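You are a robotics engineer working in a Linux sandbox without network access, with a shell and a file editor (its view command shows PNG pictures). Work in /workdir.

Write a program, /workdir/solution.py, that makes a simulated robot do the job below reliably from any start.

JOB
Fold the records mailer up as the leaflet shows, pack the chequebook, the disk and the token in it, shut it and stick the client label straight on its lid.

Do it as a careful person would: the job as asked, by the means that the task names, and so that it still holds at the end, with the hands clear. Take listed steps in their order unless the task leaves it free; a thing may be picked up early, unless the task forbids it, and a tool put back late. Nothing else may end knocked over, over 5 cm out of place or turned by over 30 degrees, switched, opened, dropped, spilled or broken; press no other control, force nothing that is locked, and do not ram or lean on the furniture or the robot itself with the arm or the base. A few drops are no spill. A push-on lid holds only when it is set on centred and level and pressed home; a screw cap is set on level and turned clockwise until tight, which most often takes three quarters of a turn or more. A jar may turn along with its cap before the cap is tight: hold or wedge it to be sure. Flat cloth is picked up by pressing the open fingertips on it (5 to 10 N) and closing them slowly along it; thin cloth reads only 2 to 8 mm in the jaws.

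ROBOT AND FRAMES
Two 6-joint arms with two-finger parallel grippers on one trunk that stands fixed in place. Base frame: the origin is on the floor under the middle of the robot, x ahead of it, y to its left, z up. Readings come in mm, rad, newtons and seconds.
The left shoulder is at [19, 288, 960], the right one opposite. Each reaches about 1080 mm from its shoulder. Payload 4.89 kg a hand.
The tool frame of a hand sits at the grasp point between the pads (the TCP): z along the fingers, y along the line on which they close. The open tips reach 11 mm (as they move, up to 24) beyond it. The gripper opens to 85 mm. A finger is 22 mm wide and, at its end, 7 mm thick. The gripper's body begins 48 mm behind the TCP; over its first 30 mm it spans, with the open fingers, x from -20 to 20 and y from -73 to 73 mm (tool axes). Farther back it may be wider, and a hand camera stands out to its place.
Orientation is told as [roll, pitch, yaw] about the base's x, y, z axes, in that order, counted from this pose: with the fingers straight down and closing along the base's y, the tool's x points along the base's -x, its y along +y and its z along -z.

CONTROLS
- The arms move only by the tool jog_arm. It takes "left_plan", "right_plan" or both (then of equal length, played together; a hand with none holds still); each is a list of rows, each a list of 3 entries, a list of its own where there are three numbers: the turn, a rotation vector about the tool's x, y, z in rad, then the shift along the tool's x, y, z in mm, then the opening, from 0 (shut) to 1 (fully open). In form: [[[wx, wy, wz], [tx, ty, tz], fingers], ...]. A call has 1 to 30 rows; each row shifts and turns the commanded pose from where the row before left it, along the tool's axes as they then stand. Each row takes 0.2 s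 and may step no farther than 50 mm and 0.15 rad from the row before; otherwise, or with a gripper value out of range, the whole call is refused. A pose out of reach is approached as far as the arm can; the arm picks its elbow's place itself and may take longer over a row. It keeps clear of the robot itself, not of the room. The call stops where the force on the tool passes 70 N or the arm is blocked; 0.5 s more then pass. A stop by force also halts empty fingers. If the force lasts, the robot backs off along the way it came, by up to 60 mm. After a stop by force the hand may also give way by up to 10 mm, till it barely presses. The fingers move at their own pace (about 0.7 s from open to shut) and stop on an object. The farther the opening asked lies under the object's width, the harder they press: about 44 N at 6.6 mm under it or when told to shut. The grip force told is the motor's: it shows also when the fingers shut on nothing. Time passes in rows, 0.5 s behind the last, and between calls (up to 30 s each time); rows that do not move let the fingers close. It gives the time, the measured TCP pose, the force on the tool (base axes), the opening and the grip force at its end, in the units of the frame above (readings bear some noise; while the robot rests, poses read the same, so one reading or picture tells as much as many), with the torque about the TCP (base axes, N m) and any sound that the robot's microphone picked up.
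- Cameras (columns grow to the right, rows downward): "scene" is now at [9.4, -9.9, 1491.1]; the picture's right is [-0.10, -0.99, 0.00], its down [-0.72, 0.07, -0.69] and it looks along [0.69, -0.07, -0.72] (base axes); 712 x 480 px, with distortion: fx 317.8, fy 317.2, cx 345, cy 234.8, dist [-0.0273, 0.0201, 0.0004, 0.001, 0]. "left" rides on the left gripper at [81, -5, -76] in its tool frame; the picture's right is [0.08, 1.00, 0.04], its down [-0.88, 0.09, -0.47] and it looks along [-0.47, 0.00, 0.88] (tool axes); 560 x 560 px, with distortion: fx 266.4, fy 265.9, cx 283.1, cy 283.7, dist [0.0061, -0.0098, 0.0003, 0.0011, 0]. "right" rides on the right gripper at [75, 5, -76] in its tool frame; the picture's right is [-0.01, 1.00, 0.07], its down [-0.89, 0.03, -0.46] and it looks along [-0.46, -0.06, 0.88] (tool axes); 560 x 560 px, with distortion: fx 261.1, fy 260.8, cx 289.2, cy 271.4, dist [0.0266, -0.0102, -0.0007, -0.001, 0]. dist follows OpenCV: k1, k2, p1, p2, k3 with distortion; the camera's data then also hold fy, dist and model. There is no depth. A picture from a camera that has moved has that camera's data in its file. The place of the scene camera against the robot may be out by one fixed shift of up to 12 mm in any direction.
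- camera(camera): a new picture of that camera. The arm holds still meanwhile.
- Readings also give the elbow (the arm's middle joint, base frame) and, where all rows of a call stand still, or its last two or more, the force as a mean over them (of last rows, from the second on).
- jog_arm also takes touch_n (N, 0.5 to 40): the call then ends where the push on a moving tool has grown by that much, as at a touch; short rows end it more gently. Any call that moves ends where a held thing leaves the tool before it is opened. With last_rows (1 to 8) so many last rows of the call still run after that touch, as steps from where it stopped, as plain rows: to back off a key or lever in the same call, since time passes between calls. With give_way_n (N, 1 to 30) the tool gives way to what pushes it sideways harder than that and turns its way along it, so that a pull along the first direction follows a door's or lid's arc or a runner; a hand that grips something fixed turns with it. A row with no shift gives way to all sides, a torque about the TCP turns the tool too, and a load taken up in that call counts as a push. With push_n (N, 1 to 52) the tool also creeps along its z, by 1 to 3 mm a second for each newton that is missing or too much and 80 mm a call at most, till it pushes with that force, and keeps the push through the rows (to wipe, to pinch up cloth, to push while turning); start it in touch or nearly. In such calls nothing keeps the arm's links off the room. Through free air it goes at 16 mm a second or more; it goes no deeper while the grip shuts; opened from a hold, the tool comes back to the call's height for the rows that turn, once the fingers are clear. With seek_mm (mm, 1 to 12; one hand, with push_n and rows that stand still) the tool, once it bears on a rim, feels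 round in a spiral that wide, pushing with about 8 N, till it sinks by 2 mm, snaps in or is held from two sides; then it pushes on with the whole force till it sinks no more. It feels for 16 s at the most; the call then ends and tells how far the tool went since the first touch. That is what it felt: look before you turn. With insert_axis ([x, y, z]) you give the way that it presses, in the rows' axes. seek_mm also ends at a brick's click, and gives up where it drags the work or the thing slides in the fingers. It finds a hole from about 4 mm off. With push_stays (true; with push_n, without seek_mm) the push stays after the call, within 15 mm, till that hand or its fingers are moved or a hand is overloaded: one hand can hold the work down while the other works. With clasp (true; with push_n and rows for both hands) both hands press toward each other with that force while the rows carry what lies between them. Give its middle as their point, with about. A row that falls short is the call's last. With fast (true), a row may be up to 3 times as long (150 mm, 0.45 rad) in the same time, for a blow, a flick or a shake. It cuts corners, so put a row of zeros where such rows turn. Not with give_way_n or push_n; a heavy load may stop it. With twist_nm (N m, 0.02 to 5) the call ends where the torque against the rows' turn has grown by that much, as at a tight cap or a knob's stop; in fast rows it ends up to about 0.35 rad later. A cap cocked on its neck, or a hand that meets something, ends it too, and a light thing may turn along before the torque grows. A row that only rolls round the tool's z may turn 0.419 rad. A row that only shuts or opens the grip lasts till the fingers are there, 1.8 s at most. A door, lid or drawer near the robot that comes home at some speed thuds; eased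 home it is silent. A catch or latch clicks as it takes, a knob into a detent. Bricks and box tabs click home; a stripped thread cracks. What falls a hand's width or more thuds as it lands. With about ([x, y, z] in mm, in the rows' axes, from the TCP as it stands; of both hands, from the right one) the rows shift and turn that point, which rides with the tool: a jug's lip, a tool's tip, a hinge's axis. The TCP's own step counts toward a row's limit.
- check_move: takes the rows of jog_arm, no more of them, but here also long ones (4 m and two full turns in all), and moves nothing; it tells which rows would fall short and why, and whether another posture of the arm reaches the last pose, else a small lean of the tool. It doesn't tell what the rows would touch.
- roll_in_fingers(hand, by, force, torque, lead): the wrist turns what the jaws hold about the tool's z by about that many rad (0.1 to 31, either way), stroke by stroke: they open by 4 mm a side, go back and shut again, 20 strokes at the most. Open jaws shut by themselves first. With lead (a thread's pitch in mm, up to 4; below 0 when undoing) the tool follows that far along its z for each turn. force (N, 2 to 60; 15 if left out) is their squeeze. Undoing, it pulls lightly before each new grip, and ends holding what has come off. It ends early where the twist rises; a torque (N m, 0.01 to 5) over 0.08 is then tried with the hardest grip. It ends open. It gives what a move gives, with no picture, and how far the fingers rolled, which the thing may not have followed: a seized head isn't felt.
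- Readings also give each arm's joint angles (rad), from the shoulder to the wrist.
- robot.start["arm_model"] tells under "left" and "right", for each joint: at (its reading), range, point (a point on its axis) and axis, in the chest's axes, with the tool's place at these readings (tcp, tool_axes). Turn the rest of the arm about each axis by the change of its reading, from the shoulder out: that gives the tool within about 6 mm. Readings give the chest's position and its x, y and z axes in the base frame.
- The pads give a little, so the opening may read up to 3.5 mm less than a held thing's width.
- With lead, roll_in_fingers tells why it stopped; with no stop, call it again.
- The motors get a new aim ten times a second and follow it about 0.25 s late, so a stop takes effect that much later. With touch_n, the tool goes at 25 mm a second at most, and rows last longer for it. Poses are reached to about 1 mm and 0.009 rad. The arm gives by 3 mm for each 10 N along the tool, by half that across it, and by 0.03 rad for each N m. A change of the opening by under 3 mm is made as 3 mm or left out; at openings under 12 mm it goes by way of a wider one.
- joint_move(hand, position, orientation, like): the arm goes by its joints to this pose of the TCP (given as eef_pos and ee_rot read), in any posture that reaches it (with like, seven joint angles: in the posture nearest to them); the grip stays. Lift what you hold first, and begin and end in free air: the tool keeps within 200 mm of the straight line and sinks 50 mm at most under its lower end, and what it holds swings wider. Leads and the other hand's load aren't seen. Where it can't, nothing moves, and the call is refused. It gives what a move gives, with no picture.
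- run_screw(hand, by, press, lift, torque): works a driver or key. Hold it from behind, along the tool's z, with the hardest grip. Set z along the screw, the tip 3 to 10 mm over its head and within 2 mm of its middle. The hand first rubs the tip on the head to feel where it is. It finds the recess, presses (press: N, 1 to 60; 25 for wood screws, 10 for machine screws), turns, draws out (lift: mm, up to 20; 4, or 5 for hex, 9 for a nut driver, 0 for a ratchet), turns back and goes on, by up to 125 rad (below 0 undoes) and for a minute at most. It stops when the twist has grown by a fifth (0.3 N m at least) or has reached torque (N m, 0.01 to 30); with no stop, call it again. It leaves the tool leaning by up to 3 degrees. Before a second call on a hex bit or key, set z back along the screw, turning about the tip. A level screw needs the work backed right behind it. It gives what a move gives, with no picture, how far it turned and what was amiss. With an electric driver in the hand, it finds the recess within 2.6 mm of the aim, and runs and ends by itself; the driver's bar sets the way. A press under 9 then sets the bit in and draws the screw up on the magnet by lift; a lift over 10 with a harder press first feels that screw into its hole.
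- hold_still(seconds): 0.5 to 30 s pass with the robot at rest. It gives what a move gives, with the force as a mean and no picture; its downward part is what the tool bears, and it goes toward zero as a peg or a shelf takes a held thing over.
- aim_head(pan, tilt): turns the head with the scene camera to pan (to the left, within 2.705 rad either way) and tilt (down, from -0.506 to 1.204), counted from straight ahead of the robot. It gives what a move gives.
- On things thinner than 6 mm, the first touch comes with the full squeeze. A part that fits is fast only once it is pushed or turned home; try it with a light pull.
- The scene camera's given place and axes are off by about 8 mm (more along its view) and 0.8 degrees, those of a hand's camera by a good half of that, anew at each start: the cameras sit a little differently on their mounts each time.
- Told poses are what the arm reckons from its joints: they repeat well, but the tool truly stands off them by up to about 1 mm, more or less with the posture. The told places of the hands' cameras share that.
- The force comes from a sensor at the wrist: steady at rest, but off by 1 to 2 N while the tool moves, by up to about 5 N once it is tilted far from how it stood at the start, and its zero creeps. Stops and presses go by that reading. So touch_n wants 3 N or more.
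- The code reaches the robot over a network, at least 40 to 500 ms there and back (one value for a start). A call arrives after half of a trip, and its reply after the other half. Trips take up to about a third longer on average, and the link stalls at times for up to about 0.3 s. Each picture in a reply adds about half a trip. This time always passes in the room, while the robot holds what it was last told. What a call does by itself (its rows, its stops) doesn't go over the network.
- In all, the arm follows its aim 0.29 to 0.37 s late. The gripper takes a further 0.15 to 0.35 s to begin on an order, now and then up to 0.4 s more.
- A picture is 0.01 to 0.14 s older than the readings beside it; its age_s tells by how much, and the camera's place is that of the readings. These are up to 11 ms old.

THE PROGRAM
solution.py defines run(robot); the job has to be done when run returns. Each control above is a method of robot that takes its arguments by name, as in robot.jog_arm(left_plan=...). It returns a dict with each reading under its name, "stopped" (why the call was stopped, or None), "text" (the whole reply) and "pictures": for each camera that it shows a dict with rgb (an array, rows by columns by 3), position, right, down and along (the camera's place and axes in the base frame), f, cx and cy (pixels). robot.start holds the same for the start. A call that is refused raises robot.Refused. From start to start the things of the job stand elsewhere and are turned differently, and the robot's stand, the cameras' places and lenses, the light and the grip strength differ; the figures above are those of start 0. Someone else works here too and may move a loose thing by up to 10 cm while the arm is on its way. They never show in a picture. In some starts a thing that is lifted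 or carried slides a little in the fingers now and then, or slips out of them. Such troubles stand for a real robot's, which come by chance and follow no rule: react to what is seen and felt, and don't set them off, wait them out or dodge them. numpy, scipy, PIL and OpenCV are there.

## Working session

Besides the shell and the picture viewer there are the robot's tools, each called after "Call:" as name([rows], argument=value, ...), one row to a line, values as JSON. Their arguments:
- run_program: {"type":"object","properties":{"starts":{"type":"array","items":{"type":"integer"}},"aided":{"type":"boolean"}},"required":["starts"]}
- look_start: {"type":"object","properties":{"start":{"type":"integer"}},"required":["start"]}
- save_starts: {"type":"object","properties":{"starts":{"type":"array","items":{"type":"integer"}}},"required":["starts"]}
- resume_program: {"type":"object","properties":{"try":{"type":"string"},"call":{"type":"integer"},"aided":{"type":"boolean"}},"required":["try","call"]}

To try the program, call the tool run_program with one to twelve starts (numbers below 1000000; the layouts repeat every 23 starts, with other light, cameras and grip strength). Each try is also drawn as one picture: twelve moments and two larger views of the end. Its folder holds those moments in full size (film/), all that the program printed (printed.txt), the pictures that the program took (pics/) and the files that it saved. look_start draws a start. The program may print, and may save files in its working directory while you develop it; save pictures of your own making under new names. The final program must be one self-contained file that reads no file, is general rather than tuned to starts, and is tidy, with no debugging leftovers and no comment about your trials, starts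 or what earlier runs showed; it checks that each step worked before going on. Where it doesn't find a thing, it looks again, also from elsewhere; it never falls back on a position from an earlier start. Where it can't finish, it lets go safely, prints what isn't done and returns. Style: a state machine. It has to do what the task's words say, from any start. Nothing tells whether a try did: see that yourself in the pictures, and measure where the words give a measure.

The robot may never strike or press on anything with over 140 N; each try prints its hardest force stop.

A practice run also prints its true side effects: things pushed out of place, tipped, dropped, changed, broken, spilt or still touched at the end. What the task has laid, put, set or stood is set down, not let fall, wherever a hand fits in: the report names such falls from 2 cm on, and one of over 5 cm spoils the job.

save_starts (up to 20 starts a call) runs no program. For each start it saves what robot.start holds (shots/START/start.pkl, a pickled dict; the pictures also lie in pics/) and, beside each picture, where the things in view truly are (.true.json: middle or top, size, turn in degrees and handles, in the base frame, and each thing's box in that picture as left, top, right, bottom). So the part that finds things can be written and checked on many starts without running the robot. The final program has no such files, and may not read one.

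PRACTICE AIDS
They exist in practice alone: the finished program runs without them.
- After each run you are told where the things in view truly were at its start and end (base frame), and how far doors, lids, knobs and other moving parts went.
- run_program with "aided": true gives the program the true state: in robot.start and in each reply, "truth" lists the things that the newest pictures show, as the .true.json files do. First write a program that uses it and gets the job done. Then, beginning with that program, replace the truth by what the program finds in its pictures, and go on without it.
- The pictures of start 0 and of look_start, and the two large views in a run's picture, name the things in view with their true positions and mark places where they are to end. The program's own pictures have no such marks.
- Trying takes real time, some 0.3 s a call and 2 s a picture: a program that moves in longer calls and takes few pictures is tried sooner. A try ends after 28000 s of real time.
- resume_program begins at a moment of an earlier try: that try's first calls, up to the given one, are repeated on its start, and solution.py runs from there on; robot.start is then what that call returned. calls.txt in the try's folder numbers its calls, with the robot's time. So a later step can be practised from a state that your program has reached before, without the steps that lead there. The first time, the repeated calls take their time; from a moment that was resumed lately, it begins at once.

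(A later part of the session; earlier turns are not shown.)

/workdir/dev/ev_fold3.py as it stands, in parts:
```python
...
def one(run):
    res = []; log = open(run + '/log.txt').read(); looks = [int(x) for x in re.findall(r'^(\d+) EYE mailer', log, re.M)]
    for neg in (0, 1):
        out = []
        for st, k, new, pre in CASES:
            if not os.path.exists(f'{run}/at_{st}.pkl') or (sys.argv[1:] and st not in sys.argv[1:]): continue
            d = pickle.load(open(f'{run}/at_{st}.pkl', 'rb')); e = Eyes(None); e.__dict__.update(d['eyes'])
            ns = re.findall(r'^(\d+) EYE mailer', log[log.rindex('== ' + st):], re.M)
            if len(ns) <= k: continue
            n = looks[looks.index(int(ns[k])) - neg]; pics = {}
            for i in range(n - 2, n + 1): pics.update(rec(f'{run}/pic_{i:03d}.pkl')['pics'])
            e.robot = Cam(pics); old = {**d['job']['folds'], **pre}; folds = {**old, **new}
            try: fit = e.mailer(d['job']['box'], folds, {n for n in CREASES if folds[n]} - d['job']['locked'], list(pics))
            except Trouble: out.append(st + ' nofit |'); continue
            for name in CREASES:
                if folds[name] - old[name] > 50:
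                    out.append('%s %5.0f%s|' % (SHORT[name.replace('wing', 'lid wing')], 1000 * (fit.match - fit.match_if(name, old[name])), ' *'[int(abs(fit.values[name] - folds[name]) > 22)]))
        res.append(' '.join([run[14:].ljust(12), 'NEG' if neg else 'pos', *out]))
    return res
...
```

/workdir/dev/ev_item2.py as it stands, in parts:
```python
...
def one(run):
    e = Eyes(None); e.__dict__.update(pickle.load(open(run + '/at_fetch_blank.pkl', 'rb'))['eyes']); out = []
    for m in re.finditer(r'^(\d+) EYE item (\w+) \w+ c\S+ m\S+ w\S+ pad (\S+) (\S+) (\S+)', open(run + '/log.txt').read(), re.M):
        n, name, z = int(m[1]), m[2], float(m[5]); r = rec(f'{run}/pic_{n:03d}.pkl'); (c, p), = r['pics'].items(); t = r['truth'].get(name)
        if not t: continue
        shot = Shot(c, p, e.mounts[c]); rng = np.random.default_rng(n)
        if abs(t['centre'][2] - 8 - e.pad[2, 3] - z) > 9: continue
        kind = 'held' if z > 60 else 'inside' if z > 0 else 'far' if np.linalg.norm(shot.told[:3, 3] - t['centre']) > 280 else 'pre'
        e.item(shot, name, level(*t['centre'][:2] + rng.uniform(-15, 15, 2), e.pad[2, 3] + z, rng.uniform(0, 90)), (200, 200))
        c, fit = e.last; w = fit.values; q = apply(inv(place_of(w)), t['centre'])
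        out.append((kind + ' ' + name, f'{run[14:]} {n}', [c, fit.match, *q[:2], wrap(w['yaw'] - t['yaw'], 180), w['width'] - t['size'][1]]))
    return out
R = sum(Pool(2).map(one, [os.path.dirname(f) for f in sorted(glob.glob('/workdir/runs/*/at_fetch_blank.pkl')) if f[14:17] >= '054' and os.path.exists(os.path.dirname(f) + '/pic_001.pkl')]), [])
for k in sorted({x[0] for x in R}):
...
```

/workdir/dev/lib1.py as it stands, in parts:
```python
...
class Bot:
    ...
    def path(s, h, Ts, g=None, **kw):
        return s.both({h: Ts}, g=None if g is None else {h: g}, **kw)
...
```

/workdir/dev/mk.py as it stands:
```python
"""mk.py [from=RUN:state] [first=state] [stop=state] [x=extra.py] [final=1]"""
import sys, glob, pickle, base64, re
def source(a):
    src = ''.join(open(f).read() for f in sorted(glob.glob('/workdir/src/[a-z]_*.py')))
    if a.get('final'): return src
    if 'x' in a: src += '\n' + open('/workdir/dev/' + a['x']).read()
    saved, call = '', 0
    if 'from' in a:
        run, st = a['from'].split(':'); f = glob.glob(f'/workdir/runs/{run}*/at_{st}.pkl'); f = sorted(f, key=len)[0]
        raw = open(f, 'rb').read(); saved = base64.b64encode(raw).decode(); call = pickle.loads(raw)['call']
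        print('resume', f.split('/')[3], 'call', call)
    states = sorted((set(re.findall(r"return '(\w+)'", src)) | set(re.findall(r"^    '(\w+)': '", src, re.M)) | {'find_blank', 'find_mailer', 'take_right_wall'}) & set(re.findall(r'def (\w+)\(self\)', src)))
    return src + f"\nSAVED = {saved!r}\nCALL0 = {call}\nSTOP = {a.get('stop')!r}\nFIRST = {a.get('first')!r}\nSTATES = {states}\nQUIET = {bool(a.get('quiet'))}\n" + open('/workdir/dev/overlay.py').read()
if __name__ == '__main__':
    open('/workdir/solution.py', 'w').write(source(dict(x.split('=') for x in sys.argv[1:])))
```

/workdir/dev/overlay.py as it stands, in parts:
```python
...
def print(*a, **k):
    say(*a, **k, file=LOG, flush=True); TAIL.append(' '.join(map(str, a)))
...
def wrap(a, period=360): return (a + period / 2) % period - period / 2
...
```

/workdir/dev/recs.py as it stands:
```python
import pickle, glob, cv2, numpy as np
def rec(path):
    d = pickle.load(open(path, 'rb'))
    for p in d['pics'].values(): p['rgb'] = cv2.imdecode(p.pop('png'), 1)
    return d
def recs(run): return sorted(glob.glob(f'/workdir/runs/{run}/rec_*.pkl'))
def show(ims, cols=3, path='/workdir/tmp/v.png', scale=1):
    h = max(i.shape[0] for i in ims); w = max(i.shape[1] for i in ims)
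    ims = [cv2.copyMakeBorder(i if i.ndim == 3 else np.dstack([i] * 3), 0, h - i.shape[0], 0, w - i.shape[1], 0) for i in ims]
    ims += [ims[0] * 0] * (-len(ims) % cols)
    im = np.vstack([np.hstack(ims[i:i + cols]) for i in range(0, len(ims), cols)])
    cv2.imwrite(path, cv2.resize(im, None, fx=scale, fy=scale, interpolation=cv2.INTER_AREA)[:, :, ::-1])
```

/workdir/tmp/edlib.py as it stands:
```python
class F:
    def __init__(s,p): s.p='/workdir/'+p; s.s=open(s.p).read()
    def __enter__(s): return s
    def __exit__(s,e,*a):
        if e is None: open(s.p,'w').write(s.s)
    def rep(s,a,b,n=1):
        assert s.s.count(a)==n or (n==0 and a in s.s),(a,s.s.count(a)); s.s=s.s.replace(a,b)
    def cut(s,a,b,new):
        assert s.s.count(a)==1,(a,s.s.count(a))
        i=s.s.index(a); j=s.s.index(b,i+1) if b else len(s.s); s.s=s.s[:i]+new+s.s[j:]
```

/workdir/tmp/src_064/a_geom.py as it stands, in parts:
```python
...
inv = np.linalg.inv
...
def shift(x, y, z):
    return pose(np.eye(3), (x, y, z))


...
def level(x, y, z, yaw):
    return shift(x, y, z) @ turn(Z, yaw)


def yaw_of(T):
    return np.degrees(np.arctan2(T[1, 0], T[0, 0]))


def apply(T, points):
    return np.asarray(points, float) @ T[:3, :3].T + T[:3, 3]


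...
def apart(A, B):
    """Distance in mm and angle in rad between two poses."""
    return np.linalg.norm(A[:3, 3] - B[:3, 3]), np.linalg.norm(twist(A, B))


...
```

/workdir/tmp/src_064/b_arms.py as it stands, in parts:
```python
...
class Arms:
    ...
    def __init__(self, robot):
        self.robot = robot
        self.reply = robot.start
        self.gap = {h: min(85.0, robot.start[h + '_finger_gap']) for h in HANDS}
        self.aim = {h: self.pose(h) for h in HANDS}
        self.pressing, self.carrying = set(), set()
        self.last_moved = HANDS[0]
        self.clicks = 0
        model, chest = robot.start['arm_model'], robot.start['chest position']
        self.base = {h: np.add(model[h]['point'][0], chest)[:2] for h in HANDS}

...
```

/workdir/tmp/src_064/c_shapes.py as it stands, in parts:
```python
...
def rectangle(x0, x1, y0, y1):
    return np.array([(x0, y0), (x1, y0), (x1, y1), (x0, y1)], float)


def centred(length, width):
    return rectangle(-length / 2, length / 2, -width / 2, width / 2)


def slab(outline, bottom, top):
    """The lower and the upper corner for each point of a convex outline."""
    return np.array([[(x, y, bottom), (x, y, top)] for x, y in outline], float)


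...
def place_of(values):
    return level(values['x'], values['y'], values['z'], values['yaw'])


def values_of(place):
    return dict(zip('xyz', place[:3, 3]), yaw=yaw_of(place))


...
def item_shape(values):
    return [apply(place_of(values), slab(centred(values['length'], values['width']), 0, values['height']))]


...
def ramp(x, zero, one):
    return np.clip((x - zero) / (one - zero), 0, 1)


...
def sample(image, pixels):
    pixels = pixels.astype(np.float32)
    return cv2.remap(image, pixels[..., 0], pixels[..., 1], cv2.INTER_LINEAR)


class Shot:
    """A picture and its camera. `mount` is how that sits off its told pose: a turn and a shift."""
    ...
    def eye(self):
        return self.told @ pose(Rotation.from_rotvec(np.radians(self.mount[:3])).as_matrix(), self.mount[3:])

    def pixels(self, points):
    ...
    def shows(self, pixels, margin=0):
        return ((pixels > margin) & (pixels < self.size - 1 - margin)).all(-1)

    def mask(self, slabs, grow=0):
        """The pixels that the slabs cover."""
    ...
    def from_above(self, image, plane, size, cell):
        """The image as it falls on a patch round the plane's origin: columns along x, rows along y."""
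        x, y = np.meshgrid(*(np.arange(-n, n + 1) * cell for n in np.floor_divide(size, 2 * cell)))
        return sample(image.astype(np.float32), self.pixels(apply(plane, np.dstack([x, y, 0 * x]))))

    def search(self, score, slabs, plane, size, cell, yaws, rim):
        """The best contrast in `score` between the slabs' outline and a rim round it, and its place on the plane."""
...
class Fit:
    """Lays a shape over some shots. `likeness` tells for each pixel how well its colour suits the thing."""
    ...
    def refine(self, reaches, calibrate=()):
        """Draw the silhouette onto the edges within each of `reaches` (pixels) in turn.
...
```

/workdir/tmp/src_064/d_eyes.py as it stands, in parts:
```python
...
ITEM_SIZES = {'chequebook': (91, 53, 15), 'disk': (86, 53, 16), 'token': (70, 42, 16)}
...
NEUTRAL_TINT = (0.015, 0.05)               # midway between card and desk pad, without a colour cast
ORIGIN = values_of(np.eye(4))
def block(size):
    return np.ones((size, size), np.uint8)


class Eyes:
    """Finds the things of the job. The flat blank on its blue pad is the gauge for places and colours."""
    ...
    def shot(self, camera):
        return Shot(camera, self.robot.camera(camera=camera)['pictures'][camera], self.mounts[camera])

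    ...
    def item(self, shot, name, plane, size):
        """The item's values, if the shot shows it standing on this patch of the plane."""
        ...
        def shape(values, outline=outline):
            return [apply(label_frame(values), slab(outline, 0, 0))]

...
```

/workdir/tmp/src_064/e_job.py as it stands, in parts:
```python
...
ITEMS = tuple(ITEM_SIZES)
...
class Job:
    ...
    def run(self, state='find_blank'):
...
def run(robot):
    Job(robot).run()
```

View /workdir/tmp/v.png

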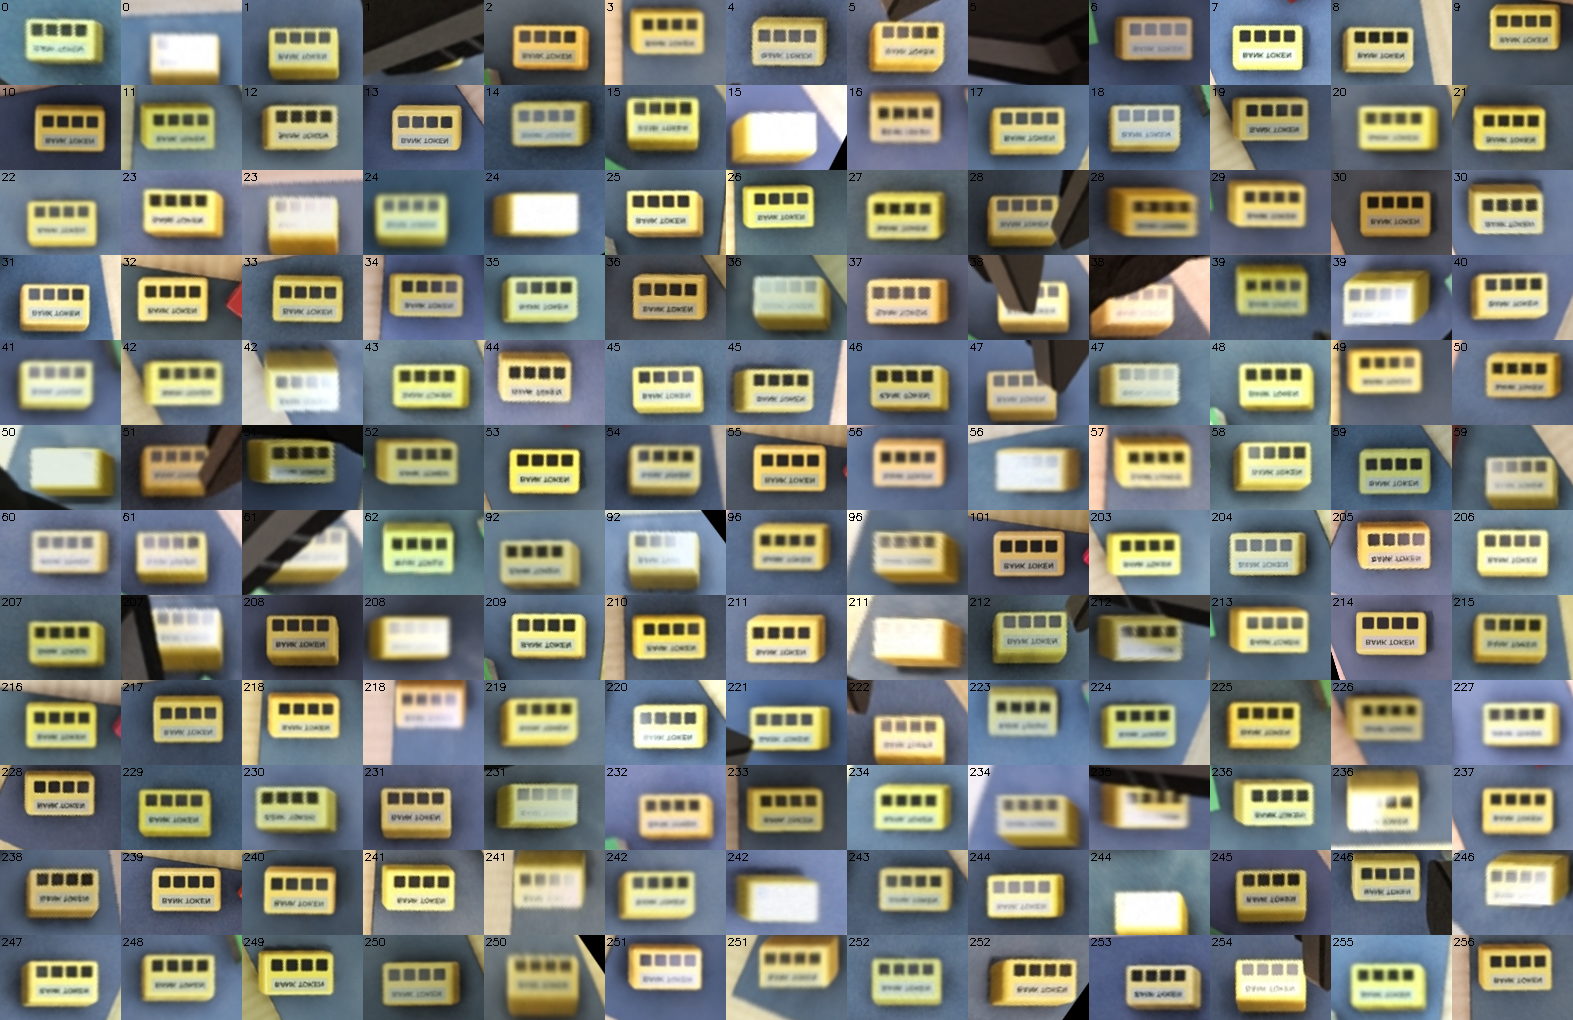

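```bash
cd /workdir && cat > dev/v_cols.py <<'E'
exec(open('/workdir/dev/common.py').read())
R = pickle.load(open('/workdir/tmp/items_starts.pkl', 'rb'))
im = np.full((900, 1100, 3), 255, np.uint8)
def px(t): return int(400 + t[0] * 270), int(620 - t[1] * 330)
for a in np.arange(-1.5, 3, 0.5):
    cv2.line(im, px((a, -1)), px((a, 2)), (200, 200, 200) if a else (0, 0, 0)); cv2.line(im, px((-2, a)), px((3, a)), (200, 200, 200) if a else (0, 0, 0))
col = dict(chequebook=(0, 160, 0), disk=(220, 0, 0), token=(220, 180, 0)); crops = {k: [] for k in col}
for r in R:
    if r['camera'] == 'scene': continue
    p = dict(r['pic']); p['rgb'] = cv2.imdecode(p['png'], 1); s = Shot(r['camera'], p, r['mount']); off = -r['tints'].mean(0) + NEUTRAL_TINT
    cv2.circle(im, px(r['tints'][0] + off), 2, (120, 70, 30), -1); cv2.circle(im, px(r['tints'][1] + off), 2, (0, 0, 255), -1)
    q = s.pixels(apply(r['pad'], [(-430, y, -4) for y in range(-150, 150, 10)])); q = q[s.shows(q, 5)]
    if len(q) > 8: cv2.circle(im, px(np.median(sample(s.tint, q[None])[0], 0) + off), 2, (255, 0, 255), -1)
    for name, t in r['truth'].items():
        if not s.shows(s.pixels(np.array(t['centre'])), 35): continue
        P = level(*t['centre'][:2], t['foot_top_z'][1], t['yaw'])
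        v = s.from_above(s.tint + off, P, np.add(t['size'][:2], 8), 1).reshape(-1, 2)
        key = dict(chequebook=-v[:, 0], disk=v[:, 0], token=v[:, 1])[name]
        a, b = np.percentile(key, (70, 90)); cv2.circle(im, px(v[(key > a) & (key < b)].mean(0)), 3, col[name], -1)
        if name != 'token' and len(crops[name]) < 400: crops[name].append((cv2.Laplacian(s.from_above(s.light, P, (60, 30), 1), -1).std(), s.from_above(p['rgb'], P, (120, 84), 0.5).astype(np.uint8), t['size']))
side = np.vstack([c[1] for k in ('chequebook', 'disk') for c in sorted(crops[k], key=lambda c: -c[0])[:2]])
print([c[2] for k in ('chequebook', 'disk') for c in sorted(crops[k], key=lambda c: -c[0])[:2]])
im[:side.shape[0], -side.shape[1]:] = side
show([im], 1)
for k in col:
    S = np.array([r['truth'][k]['size'] for r in R if k in r['truth']]); print(k, S.min(0), S.mean(0), S.max(0), Counter(r['truth'][k]['tilt'] for r in R if k in r['truth'] and r['camera'] == 'scene'))
E
python3 dev/v_cols.py
```

```text
[[93.0, 54.0, 15.0], [88.0, 51.0, 15.0], [85.0, 52.0, 16.0], [85.0, 52.0, 16.0]]
chequebook [88. 51. 15.] [90.63 52.49 15.21] [94. 55. 16.] Counter({0: 123})
disk [81. 49. 15.] [86.61 52.89 15.94] [91. 56. 17.] Counter({0: 76, 3: 24, 4: 17, 5: 6})
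token [70. 42. 16.] [70. 42. 16.] [70. 42. 16.] Counter({0: 123})
```

View /workdir/tmp/v.png

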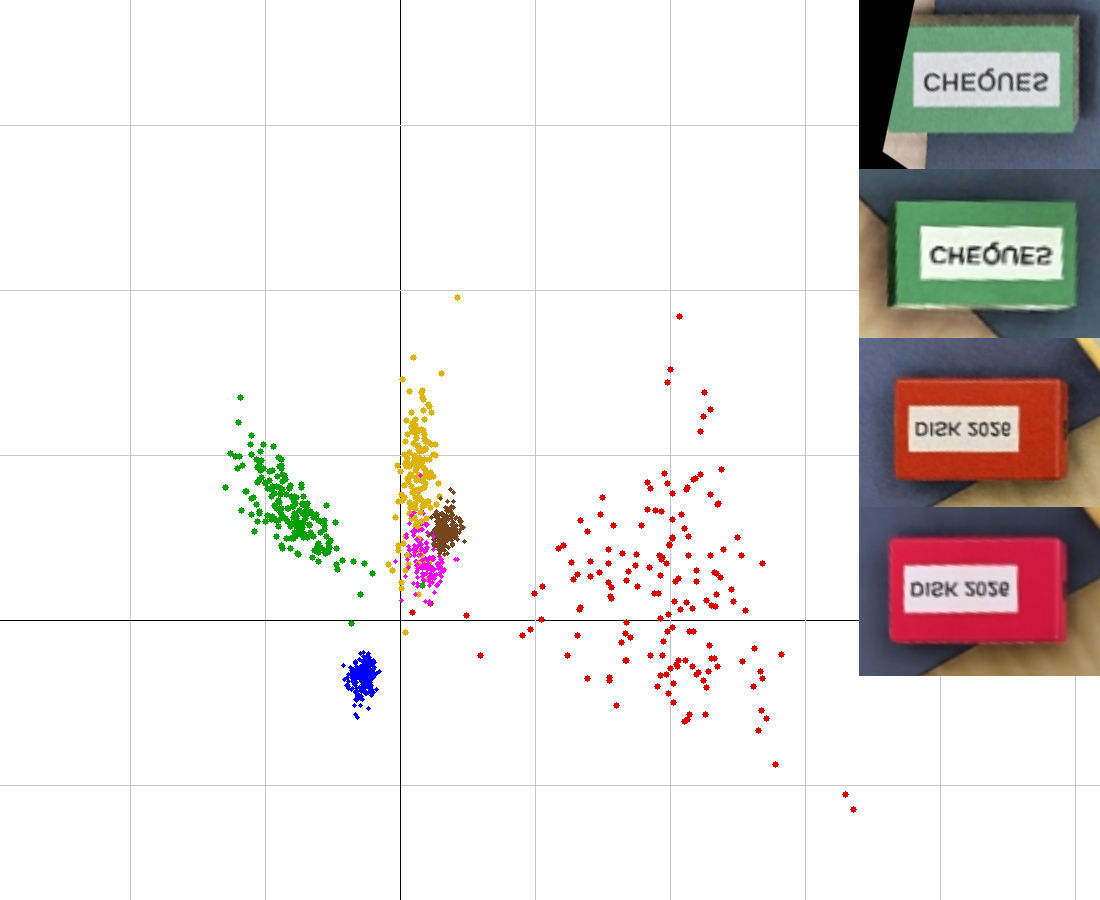

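```bash
cd /workdir && cat > dev/mk_items_runs.py <<'E'
"""Index of the runs' pictures that show an item, with its true place."""
exec(open('/workdir/dev/common.py').read())
def one(run):
    e = pickle.load(open(run + '/at_fetch_blank.pkl', 'rb'))['eyes']; out = []
    for m in re.finditer(r'^(\d+) EYE item (\w+) \w+ c\S+ m\S+ w\S+ pad (\S+) (\S+) (\S+)', open(run + '/log.txt').read(), re.M):
        n, name, z = int(m[1]), m[2], float(m[5]); r = pickle.load(open(f'{run}/pic_{n:03d}.pkl', 'rb')); (c, p), = r['pics'].items(); t = r['truth'].get(name)
        if not t or abs(t['centre'][2] - 8 - e['pad'][2, 3] - z) > 9: continue
        kind = 'held' if z > 60 else 'inside' if z > 0 else 'far' if np.linalg.norm(np.subtract(p['position'], t['centre'])) > 280 else 'pre'
        if kind in ('far', 'pre') and apply(inv(e['pad']), t['centre'])[0] < -390: kind += '-desk'
        out.append(dict(tag=f'{run[14:]}:{n}', kind=kind, name=name, camera=c, pic=p, tints=e['tints'][c], mount=e['mounts'][c], pad=e['pad'], z=z, truth={k: r['truth'][k] for k in ITEMS if k in r['truth']}))
    return out
R = sum(Pool(2).map(one, [os.path.dirname(f) for f in sorted(glob.glob('/workdir/runs/*/at_fetch_blank.pkl')) if f[14:17] >= '054' and os.path.exists(os.path.dirname(f) + '/pic_001.pkl')]), [])
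pickle.dump(R, open('/workdir/tmp/items_runs.pkl', 'wb')); print(sorted(Counter((r['name'], r['kind']) for r in R).items()))
ims = []
for r in R:
    if r['name'] == 'token' and r['kind'] in ('pre-desk',):
        p = dict(r['pic']); p['rgb'] = cv2.imdecode(p['png'], 1); s = Shot(r['camera'], p, r['mount']); t = r['truth']['token']
        v = s.from_above(p['rgb'], level(*t['centre'][:2], t['foot_top_z'][1], t['yaw']), (110, 80), 0.5).astype(np.uint8)
        cv2.rectangle(v, (110 - 58, 80 - 32), (110 + 58, 80 + 32), (255, 0, 0)); ims.append(v)
show(ims[:28], 7)
E
python3 dev/mk_items_runs.py
```

```text
[(('chequebook', 'far'), 33), (('chequebook', 'far-desk'), 63), (('chequebook', 'held'), 23), (('chequebook', 'inside'), 34), (('chequebook', 'pre'), 35), (('chequebook', 'pre-desk'), 42), (('disk', 'far'), 28), (('disk', 'far-desk'), 49), (('disk', 'held'), 22), (('disk', 'inside'), 22), (('disk', 'pre'), 29), (('disk', 'pre-desk'), 29), (('token', 'far'), 38), (('token', 'far-desk'), 43), (('token', 'held'), 22), (('token', 'inside'), 22), (('token', 'pre'), 37), (('token', 'pre-desk'), 25)]
```

View /workdir/tmp/v.png

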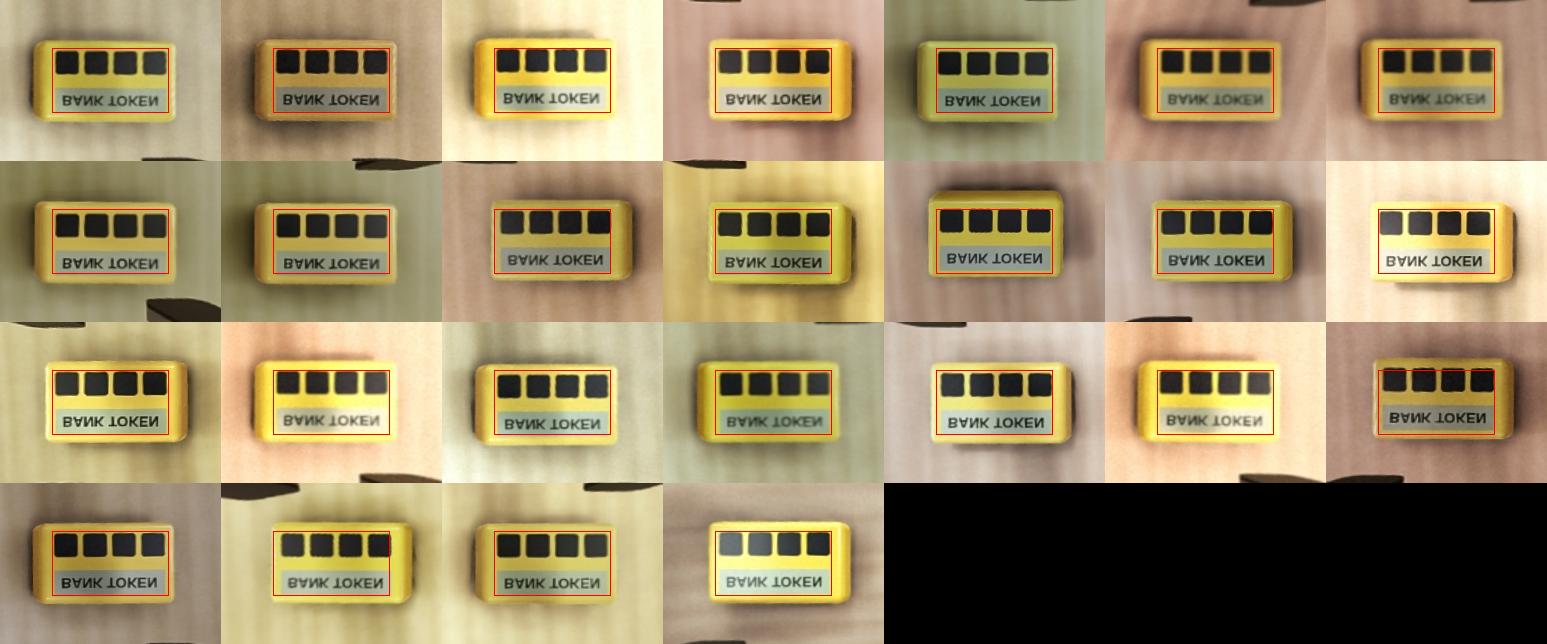

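```bash
cd /workdir && cat > dev/ev_item3.py <<'E'
"""Every item is looked for in every sample picture: misses, false finds, errors."""
exec(open('/workdir/dev/common.py').read())
if len(sys.argv) > 2: exec(open(sys.argv[2]).read())
NAMES = [n for n in ITEMS if n[0] in sys.argv[1]]
R = pickle.load(open('/workdir/tmp/items_runs.pkl', 'rb')) + pickle.load(open('/workdir/tmp/items_starts.pkl', 'rb'))
if os.path.exists('/workdir/tmp/items_extra.pkl'): R += pickle.load(open('/workdir/tmp/items_extra.pkl', 'rb'))
def setup(r):
    p = dict(r['pic']); p['rgb'] = cv2.imdecode(p['png'], 1); shot = Shot(r['camera'], p, r['mount']); rng = np.random.default_rng(len(p['png']))
    e = Eyes(None); e.pad, e.tints = r['pad'], {r['camera']: r['tints']}
    kind = r.get('kind', 'scene' if r['camera'] == 'scene' else 'start')
    if kind == 'scene': plane, size = r['pad'] @ shift(-130, 0, -2), (1000, 1000)
    elif kind in ('start', 'far', 'far-desk', 'xfar'): plane, size = r['pad'] @ shift(-390 if kind != 'start' else -300, -30, -2), (640, 640)
    else:
        t = r['truth'][r['name']]; size = dict(held=(180, 140), inside=(240, 200)).get(kind, (280, 280))
        plane = level(*t['centre'][:2] + rng.uniform(-10, 10, 2), r['pad'][2, 3] + r['z'], t['yaw'] + rng.uniform(-7, 7))
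    return e, shot, kind, plane, size
def one(i):
    r = R[i]; e, shot, kind, plane, size = setup(r); out = []
    for name in NAMES:
        t = r['truth'].get(name); ok = bool(e.item(shot, name, plane, size)); c, fit = e.last; w = fit.values
        q = apply(inv(place_of(w)), t['centre']) if t else np.full(3, 999.); near = np.hypot(*q[:2]) < (35 if kind in ('scene', 'start') else 12)
        there = t and (np.abs(apply(inv(plane), t['centre'])) < (size[0] / 2 - 30, size[1] / 2 - 30, 17)).all() and shot.shows(shot.pixels(apply(level(*t['centre'], t['yaw']), [(x, y, 8) for x, y in centred(*t['size'][:2])])), 6).all()
        if there and kind == 'start': there = (shot.light[shot.mask(item_shape(dict(zip('xyz', t['centre']), yaw=t['yaw'], length=90, width=60, height=8)))] < 4).mean() < 0.12
        out.append((name, kind if there else 'absent', r['tag'] + '#%d' % i, ok, near or (not there and np.hypot(*q[:2]) < 60), [c, fit.match, *q[:2], wrap(w['yaw'] - t['yaw'], 180) if t else 0]))
    return out
if __name__ == '__main__':
    O = sum(Pool(2).map(one, range(len(R)), 8), [])
    for k in sorted({x[:2] for x in O}):
        r = [x for x in O if x[:2] == k]; good = [x for x in r if x[3] and x[4]]; fp = [x for x in r if x[3] and not x[4]]; miss = [x for x in r if not x[3]]
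        f = lambda L: ' '.join('%s(%.2f %.2f%s)' % (x[2], *x[5][:2], '' if x[4] else '!') for x in L[:6])
        if k[1] == 'absent':
            A = np.array([x[5] for x in r if not x[4]]); print(*k, len(r), 'FALSE', len(fp), f(fp), 'top contrasts', np.sort(A[:, 0])[[-20, -5, -2, -1]]); continue
        A = np.array([x[5] for x in good] or [[0] * 5]); n = len(A)
        print('%-10s %-8s' % k, len(r), 'con', np.sort(A[:, 0])[[0, n // 10, n // 2]], 'match', np.sort(A[:, 1])[[0, n // 10, n // 2]], 'max', abs(A[:, 2:]).max(0).round(1), *(['MISS', len(miss), f(miss)] if miss else []), *(['FALSE', len(fp), f(fp)] if fp else []))
E
cat > dev/mk_items_extra.py <<'E'
exec(open('/workdir/dev/common.py').read())
from PIL import Image
S = pickle.load(open('/workdir/tmp/items_starts.pkl', 'rb')); out = []
for n, name, at, pics in ((92, 'disk', (426, 14), (788, 792, 794, 799)), (101, 'token', (451, 155), (498, 500, 502, 504))):
    s, = [r for r in S if r['tag'] == f's{n}' and r['camera'] == 'right']
    for k in pics:
        f = f'/workdir/runs/065_start{n}/pics/{k}_right'; p = json.load(open(f + '.json')); p['png'] = cv2.imencode('.png', np.array(Image.open(f + '.png').convert('RGB')))[1]
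        t = dict(s['truth'][name], centre=[*at, s['pad'][2, 3] + 4], yaw=yaw_of(s['pad']) + 90)
        out.append(dict(s, tag=f'065_{n}:{k}', pic=p, kind='xpre' if k == 799 else 'xfar', name=name, z=-2, truth={name: t}))
pickle.dump(out, open('/workdir/tmp/items_extra.pkl', 'wb'))
E
python3 dev/mk_items_extra.py; time python3 dev/ev_item3.py cdt
```

```text
chequebook absent 297 FALSE 3 065_92:788#964(0.52 0.93!) 065_92:792#965(0.40 0.52!) 065_92:794#966(0.50 0.96!) top contrasts [0.04 0.07 0.5  0.52]
chequebook far      99 con [0.29 0.42 0.51] match [0.65 0.8  1.  ] max [11.6 11.3  1.9]
chequebook far-desk 146 con [0.29 0.41 0.5 ] match [0.69 0.89 1.  ] max [ 6.5 11.3  1.2] MISS 26 054_start1:282#14(0.00 0.00!) 054_start19:279#38(0.00 0.00!) 054_start19:281#39(0.00 0.00!) 054_start19:283#40(0.00 0.00!) 054_start22:304#58(0.00 0.00!) 054_start23:286#80(0.03 0.14!)
chequebook held     23 con [0.42 0.44 0.48] match [0.55 0.72 0.96] max [10.2  1.7  0.7]
chequebook inside   44 con [0.39 0.45 0.51] match [0.73 0.89 1.  ] max [2.2 1.6 0.5] MISS 22 054_start1:280#13(0.01 0.02!) 054_start19:277#37(0.00 0.00!) 054_start22:302#57(0.01 0.02!) 054_start23:284#79(0.08 0.05!) 054_start35:276#97(0.00 0.00!) 054_start57:288#126(0.00 0.00!)
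chequebook pre      35 con [0.39 0.44 0.49] match [0.9 1.  1. ] max [4.6 2.3 0.6]
chequebook pre-desk 42 con [0.36 0.44 0.48] match [0.8 1.  1. ] max [3.4 1.8 1.5]
chequebook scene    123 con [0.22 0.31 0.4 ] match [0.52 0.59 0.8 ] max [33.9 32.5  8.8] MISS 9 s20#656(0.42 0.46) s35#701(0.31 0.48) s41#719(0.44 0.50) s57#767(0.18 0.25) s58#770(0.28 0.48) s225#860(0.35 0.50!) FALSE 2 s42#722(0.37 0.89!) s249#931(0.47 0.93!)
chequebook start    163 con [0.29 0.36 0.47] match [0.52 0.6  0.94] max [27.2 25.5  6. ] MISS 25 s1#600(0.40 0.48) s2#604(0.34 0.29) s8#621(0.39 0.50) s15#643(0.50 0.32) s17#649(0.42 0.39) s18#652(0.27 0.41)
disk absent 360 FALSE 4 065_101:498#968(0.55 0.94!) 065_101:500#969(0.62 1.00!) 065_101:502#970(0.64 0.77!) 065_101:504#971(0.52 0.98!) top contrasts [0.02 0.1  0.62 0.64]
disk       far      99 con [0.33 0.34 0.65] match [0.72 0.98 1.  ] max [2.5 1.8 2.8]
disk       far-desk 128 con [0.28 0.4  0.56] match [0.52 0.72 0.98] max [2.3 4.7 2.4]
disk       held     22 con [0.54 0.55 0.59] match [0.79 0.92 0.94] max [6.2 2.  0.8] MISS 1 059_start86:297#445(0.54 0.31!)
disk       inside   44 con [0.17 0.2  0.6 ] match [0.67 0.75 1.  ] max [5.3 1.9 0.8] MISS 16 054_start19:297#43(0.16 0.77) 054_start22:318#61(0.11 0.67) 054_start23:300#83(0.02 0.04!) 055_start12:326#150(0.14 0.11!) 055_start16:300#168(0.17 0.75) 055_start27:353#197(0.13 0.07!)
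disk       pre      29 con [0.4  0.46 0.56] match [0.98 0.98 1.  ] max [1.6 1.4 0.5]
disk       pre-desk 61 con [0.23 0.32 0.55] match [0.56 0.69 0.96] max [9.4 3.3 1.4] MISS 10 054_start1:252#7(0.26 0.04!) 054_start19:249#31(0.30 0.44!) 055_start55:261#251(0.20 0.31!) 055_start7:269#270(0.19 0.41!) 056_start9:310#376(0.24 0.44) 059_start83:275#419(0.33 0.22) FALSE 1 054_start23:255#73(0.33 0.63!)
disk       scene    123 con [0.19 0.33 0.55] match [0.52 0.85 0.98] max [30.2 33.1 29.8] MISS 3 s7#617(0.21 0.48) s205#800(0.18 0.48) s206#803(0.18 0.33)
disk       start    102 con [0.25 0.39 0.6 ] match [0.52 0.94 1.  ] max [11.3 14.7  3.5] MISS 3 s42#723(0.14 0.93) s59#775(0.26 0.50) s92#787(0.20 0.31)
disk       xfar     3 con [0 0 0] match [0 0 0] max [0 0 0] MISS 3 065_92:788#964(0.09 0.37) 065_92:792#965(0.15 0.37) 065_92:794#966(0.11 0.19)
disk       xpre     1 con [0 0 0] match [0 0 0] max [0 0 0] MISS 1 065_92:799#967(0.16 0.26)
token absent 276 FALSE 0  top contrasts [0.17 0.3  0.36 0.47]
token      far      99 con [0.45 0.57 0.76] match [0.62 0.69 1.  ] max [7.7 7.7 1.9]
token      far-desk 155 con [0.29 0.57 0.76] match [0.62 0.9  1.  ] max [ 3.8  4.7 10.2] MISS 4 055_start12:276#137(0.42 0.40!) 055_start12:294#142(0.42 0.43!) 059_start83:305#426(0.53 0.36!) 059_start83:307#427(0.46 0.40!) FALSE 1 055_start12:310#146(0.41 0.52!)
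token      held     22 con [0.67 0.7  0.78] match [0.53 0.82 0.93] max [11.7  1.6  0.8]
token      inside   22 con [0.7  0.75 0.84] match [0.95 1.   1.  ] max [2.7 1.2 0.8]
token      pre      57 con [0.37 0.49 0.71] match [0.55 0.9  1.  ] max [6.2 2.8 0.6] MISS 5 055_start44:29#228(0.45 0.19!) 055_start55:30#248(0.43 0.33!) 056_start9:30#371(0.56 0.48) 062_start9:30#483(0.56 0.48) 063_start9:29#559(0.55 0.48)
token      pre-desk 64 con [0.25 0.38 0.74] match [0.6  0.62 0.8 ] max [9.7 3.8 2.7] MISS 7 054_start19:265#35(0.16 0.45) 054_start22:290#55(0.28 0.40!) 055_start12:296#143(0.07 0.07) 055_start44:283#237(0.18 0.36!) 055_start7:285#274(0.26 0.47!) 059_start83:291#423(0.28 0.07!) FALSE 7 054_start1:268#11(0.29 0.57!) 054_start35:264#95(0.23 0.53!) 054_start57:276#124(0.20 0.53!) 055_start16:272#162(0.30 0.67!) 055_start27:323#191(0.30 0.55!) 055_start55:277#255(0.19 0.55!)
token      scene    123 con [0.35 0.48 0.71] match [0.52 0.6  0.69] max [34.7 31.2  9. ] MISS 10 s12#632(0.33 0.48) s25#671(0.37 0.48) s27#677(0.60 0.50) s30#686(0.17 0.26) s31#689(0.42 0.40) s37#707(0.50 0.48) FALSE 2 s16#644(0.78 0.80!) s249#931(0.62 0.98!)
token      start    150 con [0.25 0.42 0.68] match [0.52 0.62 1.  ] max [16.8 14.6  2.1] MISS 22 s0#597(0.38 0.48) s0#598(0.28 0.29) s15#643(0.40 0.14!) s18#651(0.22 0.50) s23#667(0.49 0.36) s24#670(0.31 0.15!)
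token      xfar     4 con [0 0 0] match [0 0 0] max [0 0 0] MISS 4 065_101:498#968(0.19 0.05) 065_101:500#969(0.19 0.12!) 065_101:502#970(0.34 0.14) 065_101:504#971(0.25 0.02)
real	1m14.552s
user	2m14.791s
sys	0m11.090s
```

```bash
cd /workdir && python3 - <<'E'
s = open('dev/ev_item3.py').read()
s = s.replace("        if there and kind == 'start'", "        if there and name != r.get('name', name): there = kind.startswith('far') and np.linalg.norm(apply(inv(r['pad']), t['centre'])[:2] - (-245, -30)) > 50\n        if kind[0] == 'x' and name != r['name']: continue\n        if there and kind == 'start'")
s = s.replace("(35 if kind in", "(45 if kind in")
open('dev/ev_item3.py', 'w').write(s)
E
cat > tmp/new_item.py <<'E'
TOKEN_PRINT = [rectangle(-28, 28, y, y + 12) for y in (-16, 4)]
def token_shape(values):
    return [apply(place_of(values), slab(strip, values['height'], values['height'])) for strip in TOKEN_PRINT]
def closed(image, size):
    return cv2.morphologyEx(cv2.medianBlur(image.astype(np.float32), 3), cv2.MORPH_CLOSE, block(2 * int(size / 2) + 1))
def paint(self, shot, name, scale):
    red, yellow = np.moveaxis(shot.tint - np.mean(self.tints[shot.camera], 0) + NEUTRAL_TINT, -1, 0)
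    if name == 'token':
        yellow = np.maximum(yellow - abs(red), 0)
        return ramp(closed(yellow, 20 * scale) - yellow, 0.03, 0.3)
    paints = {'chequebook': ramp(np.minimum(-red, yellow + 0.05), 0.05, 0.4), 'disk': ramp(red - np.clip(yellow, 0, 0.4), 0.15, 0.5)}
    return closed(paints[name], 16 * scale)
def item(self, shot, name, plane, size):
    length, width, height = ITEM_SIZES[name]
    like = paint(self, shot, name, shot.focus[0] / apart(shot.eye(), plane)[0])
    guess = dict(ORIGIN, length=length, width=width, height=height)
    if name == 'token':
        contrast, place = shot.search(like, token_shape(guess), shift(0, 0, height) @ plane, size, 2, range(0, 180, 6), 4)
    else:
        contrast, place = shot.search(like, item_shape(guess), shift(0, 0, 0.8 * height) @ plane, size, 4, range(0, 180, 12), 15)
    guess.update(values_of(place), z=plane[2, 3])
    if name == 'token':
        fit = Fit(token_shape, guess, dict(x=20, y=20, yaw=20, height=2), [shot], lambda _: like); fit.refine((6, 4, 3, 3))
    else:
        fit = Fit(item_shape, guess, dict(x=20, y=20, yaw=20, length=4, width=3), [shot], lambda _: like); fit.refine((10, 7, 5, 4, 3))
    return fit.values if contrast > 0.17 and fit.match > 0.5 else None
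Eyes.item = item
E
time python3 dev/ev_item3.py dt tmp/new_item.py
```

```text
disk absent 410 FALSE 0  top contrasts [0.02 0.07 0.08 0.1 ]
disk       far      99 con [0.37 0.38 0.67] match [0.78 0.98 1.  ] max [2.5 1.6 2.8]
disk       far-desk 128 con [0.34 0.46 0.59] match [0.67 0.83 1.  ] max [2.1 2.6 2.4]
disk       held     22 con [0.54 0.56 0.59] match [0.77 0.83 0.94] max [6.2 2.  0.8] MISS 1 059_start86:297#445(0.54 0.35!)
disk       inside   22 con [0.57 0.59 0.62] match [0.96 1.   1.  ] max [1.8 1.9 0.8]
disk       pre      29 con [0.46 0.49 0.59] match [0.98 1.   1.  ] max [1.7 1.4 0.5]
disk       pre-desk 29 con [0.54 0.55 0.58] match [0.9  0.98 1.  ] max [3.3 1.9 0.7]
disk       scene    123 con [0.23 0.41 0.57] match [0.59 0.9  1.  ] max [30.2 31.7  5.9] MISS 6 s26#674(0.44 0.41) s49#743(0.40 0.39) s219#842(0.46 0.44) s233#884(0.44 0.43!) s255#949(0.46 0.44) s256#952(0.41 0.43)
disk       start    102 con [0.33 0.46 0.61] match [0.71 0.98 1.  ] max [10.9 14.7  3.5] MISS 2 s49#744(0.35 0.41) s59#775(0.30 0.50)
disk       xfar     3 con [0.39 0.39 0.46] match [0.62 0.62 1.  ] max [4.6 1.  0.8] MISS 1 065_92:788#964(0.18 0.44)
disk       xpre     1 con [0.48 0.48 0.48] match [0.75 0.75 0.75] max [6.8 0.  0.5]
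token absent 331 FALSE 0  top contrasts [0.16 0.2  0.24 0.25]
token      far      99 con [0.21 0.24 0.38] match [0.52 0.6  0.75] max [5.5 3.7 2.5] MISS 39 054_start16:19#18(0.20 0.48) 054_start16:19#19(0.20 0.48) 054_start19:18#24(0.12 0.37) 054_start19:18#25(0.12 0.37) 054_start19:18#26(0.12 0.37) 054_start23:18#62(0.32 0.48)
token      far-desk 155 con [0.2  0.3  0.52] match [0.54 0.73 0.96] max [4.5 4.  1.9] MISS 9 054_start16:19#20(0.20 0.48) 054_start23:18#64(0.32 0.48) 054_start57:51#115(0.16 0.42) 054_start57:51#116(0.16 0.42) 054_start57:51#117(0.16 0.42) 054_start57:258#119(0.19 0.35)
token      held     22 con [0.43 0.61 0.68] match [0.6  0.88 0.88] max [8.3 1.8 2.6]
token      inside   22 con [0.54 0.6  0.66] match [0.81 0.88 0.92] max [1.9 1.3 1.3]
token      pre      37 con [0.48 0.56 0.7 ] match [0.77 0.85 0.88] max [6.9 2.  1. ]
token      pre-desk 25 con [0.62 0.65 0.68] match [0.69 0.73 0.83] max [2.9 2.4 0.9]
token      scene    123 con [0.25 0.25 0.25] match [0.58 0.58 0.58] max [17.   8.1  2.8] MISS 122 s0#596(0.05 0.03) s1#599(0.05 0.00) s2#602(0.16 0.35) s3#605(0.09 0.28) s4#608(0.02 0.00!) s5#611(0.07 0.28!)
token      start    150 con [0.17 0.24 0.39] match [0.52 0.62 0.75] max [16.1 13.8  3.2] MISS 48 s0#597(0.16 0.44) s0#598(0.03 0.00!) s6#615(0.17 0.40) s15#643(0.08 0.00!) s16#645(0.05 0.25) s18#651(0.15 0.27)
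token      xfar     4 con [0.28 0.28 0.34] match [0.56 0.56 0.71] max [6.7 3.8 1.5]
real	1m44.519s
user	3m17.118s
sys	0m5.889s
```

```bash
cd /workdir && cat > tmp/ed.py.new <<'E'
E
rm tmp/ed.py.new; ls tmp/*.py | head -20; head -5 tmp/ed.py
```

```text
tmp/a.py
tmp/ed.py
tmp/edlib.py
tmp/it0.py
tmp/new_item.py
tmp/t.py
tmp/t2.py
from edlib import *
with F('src/e_job.py') as f:
    f.rep('self.drag_clear(hand, name)', 'self.make_room(hand, name)')
    f.cut('    def roomy_place(self, item, neighbours):', '    def set_down(self, hand):', '''    def can_slide(self, item, moved):
        """Whether the item stays on the desk, and runs neither against the pad's edge nor against the mailer."""
```

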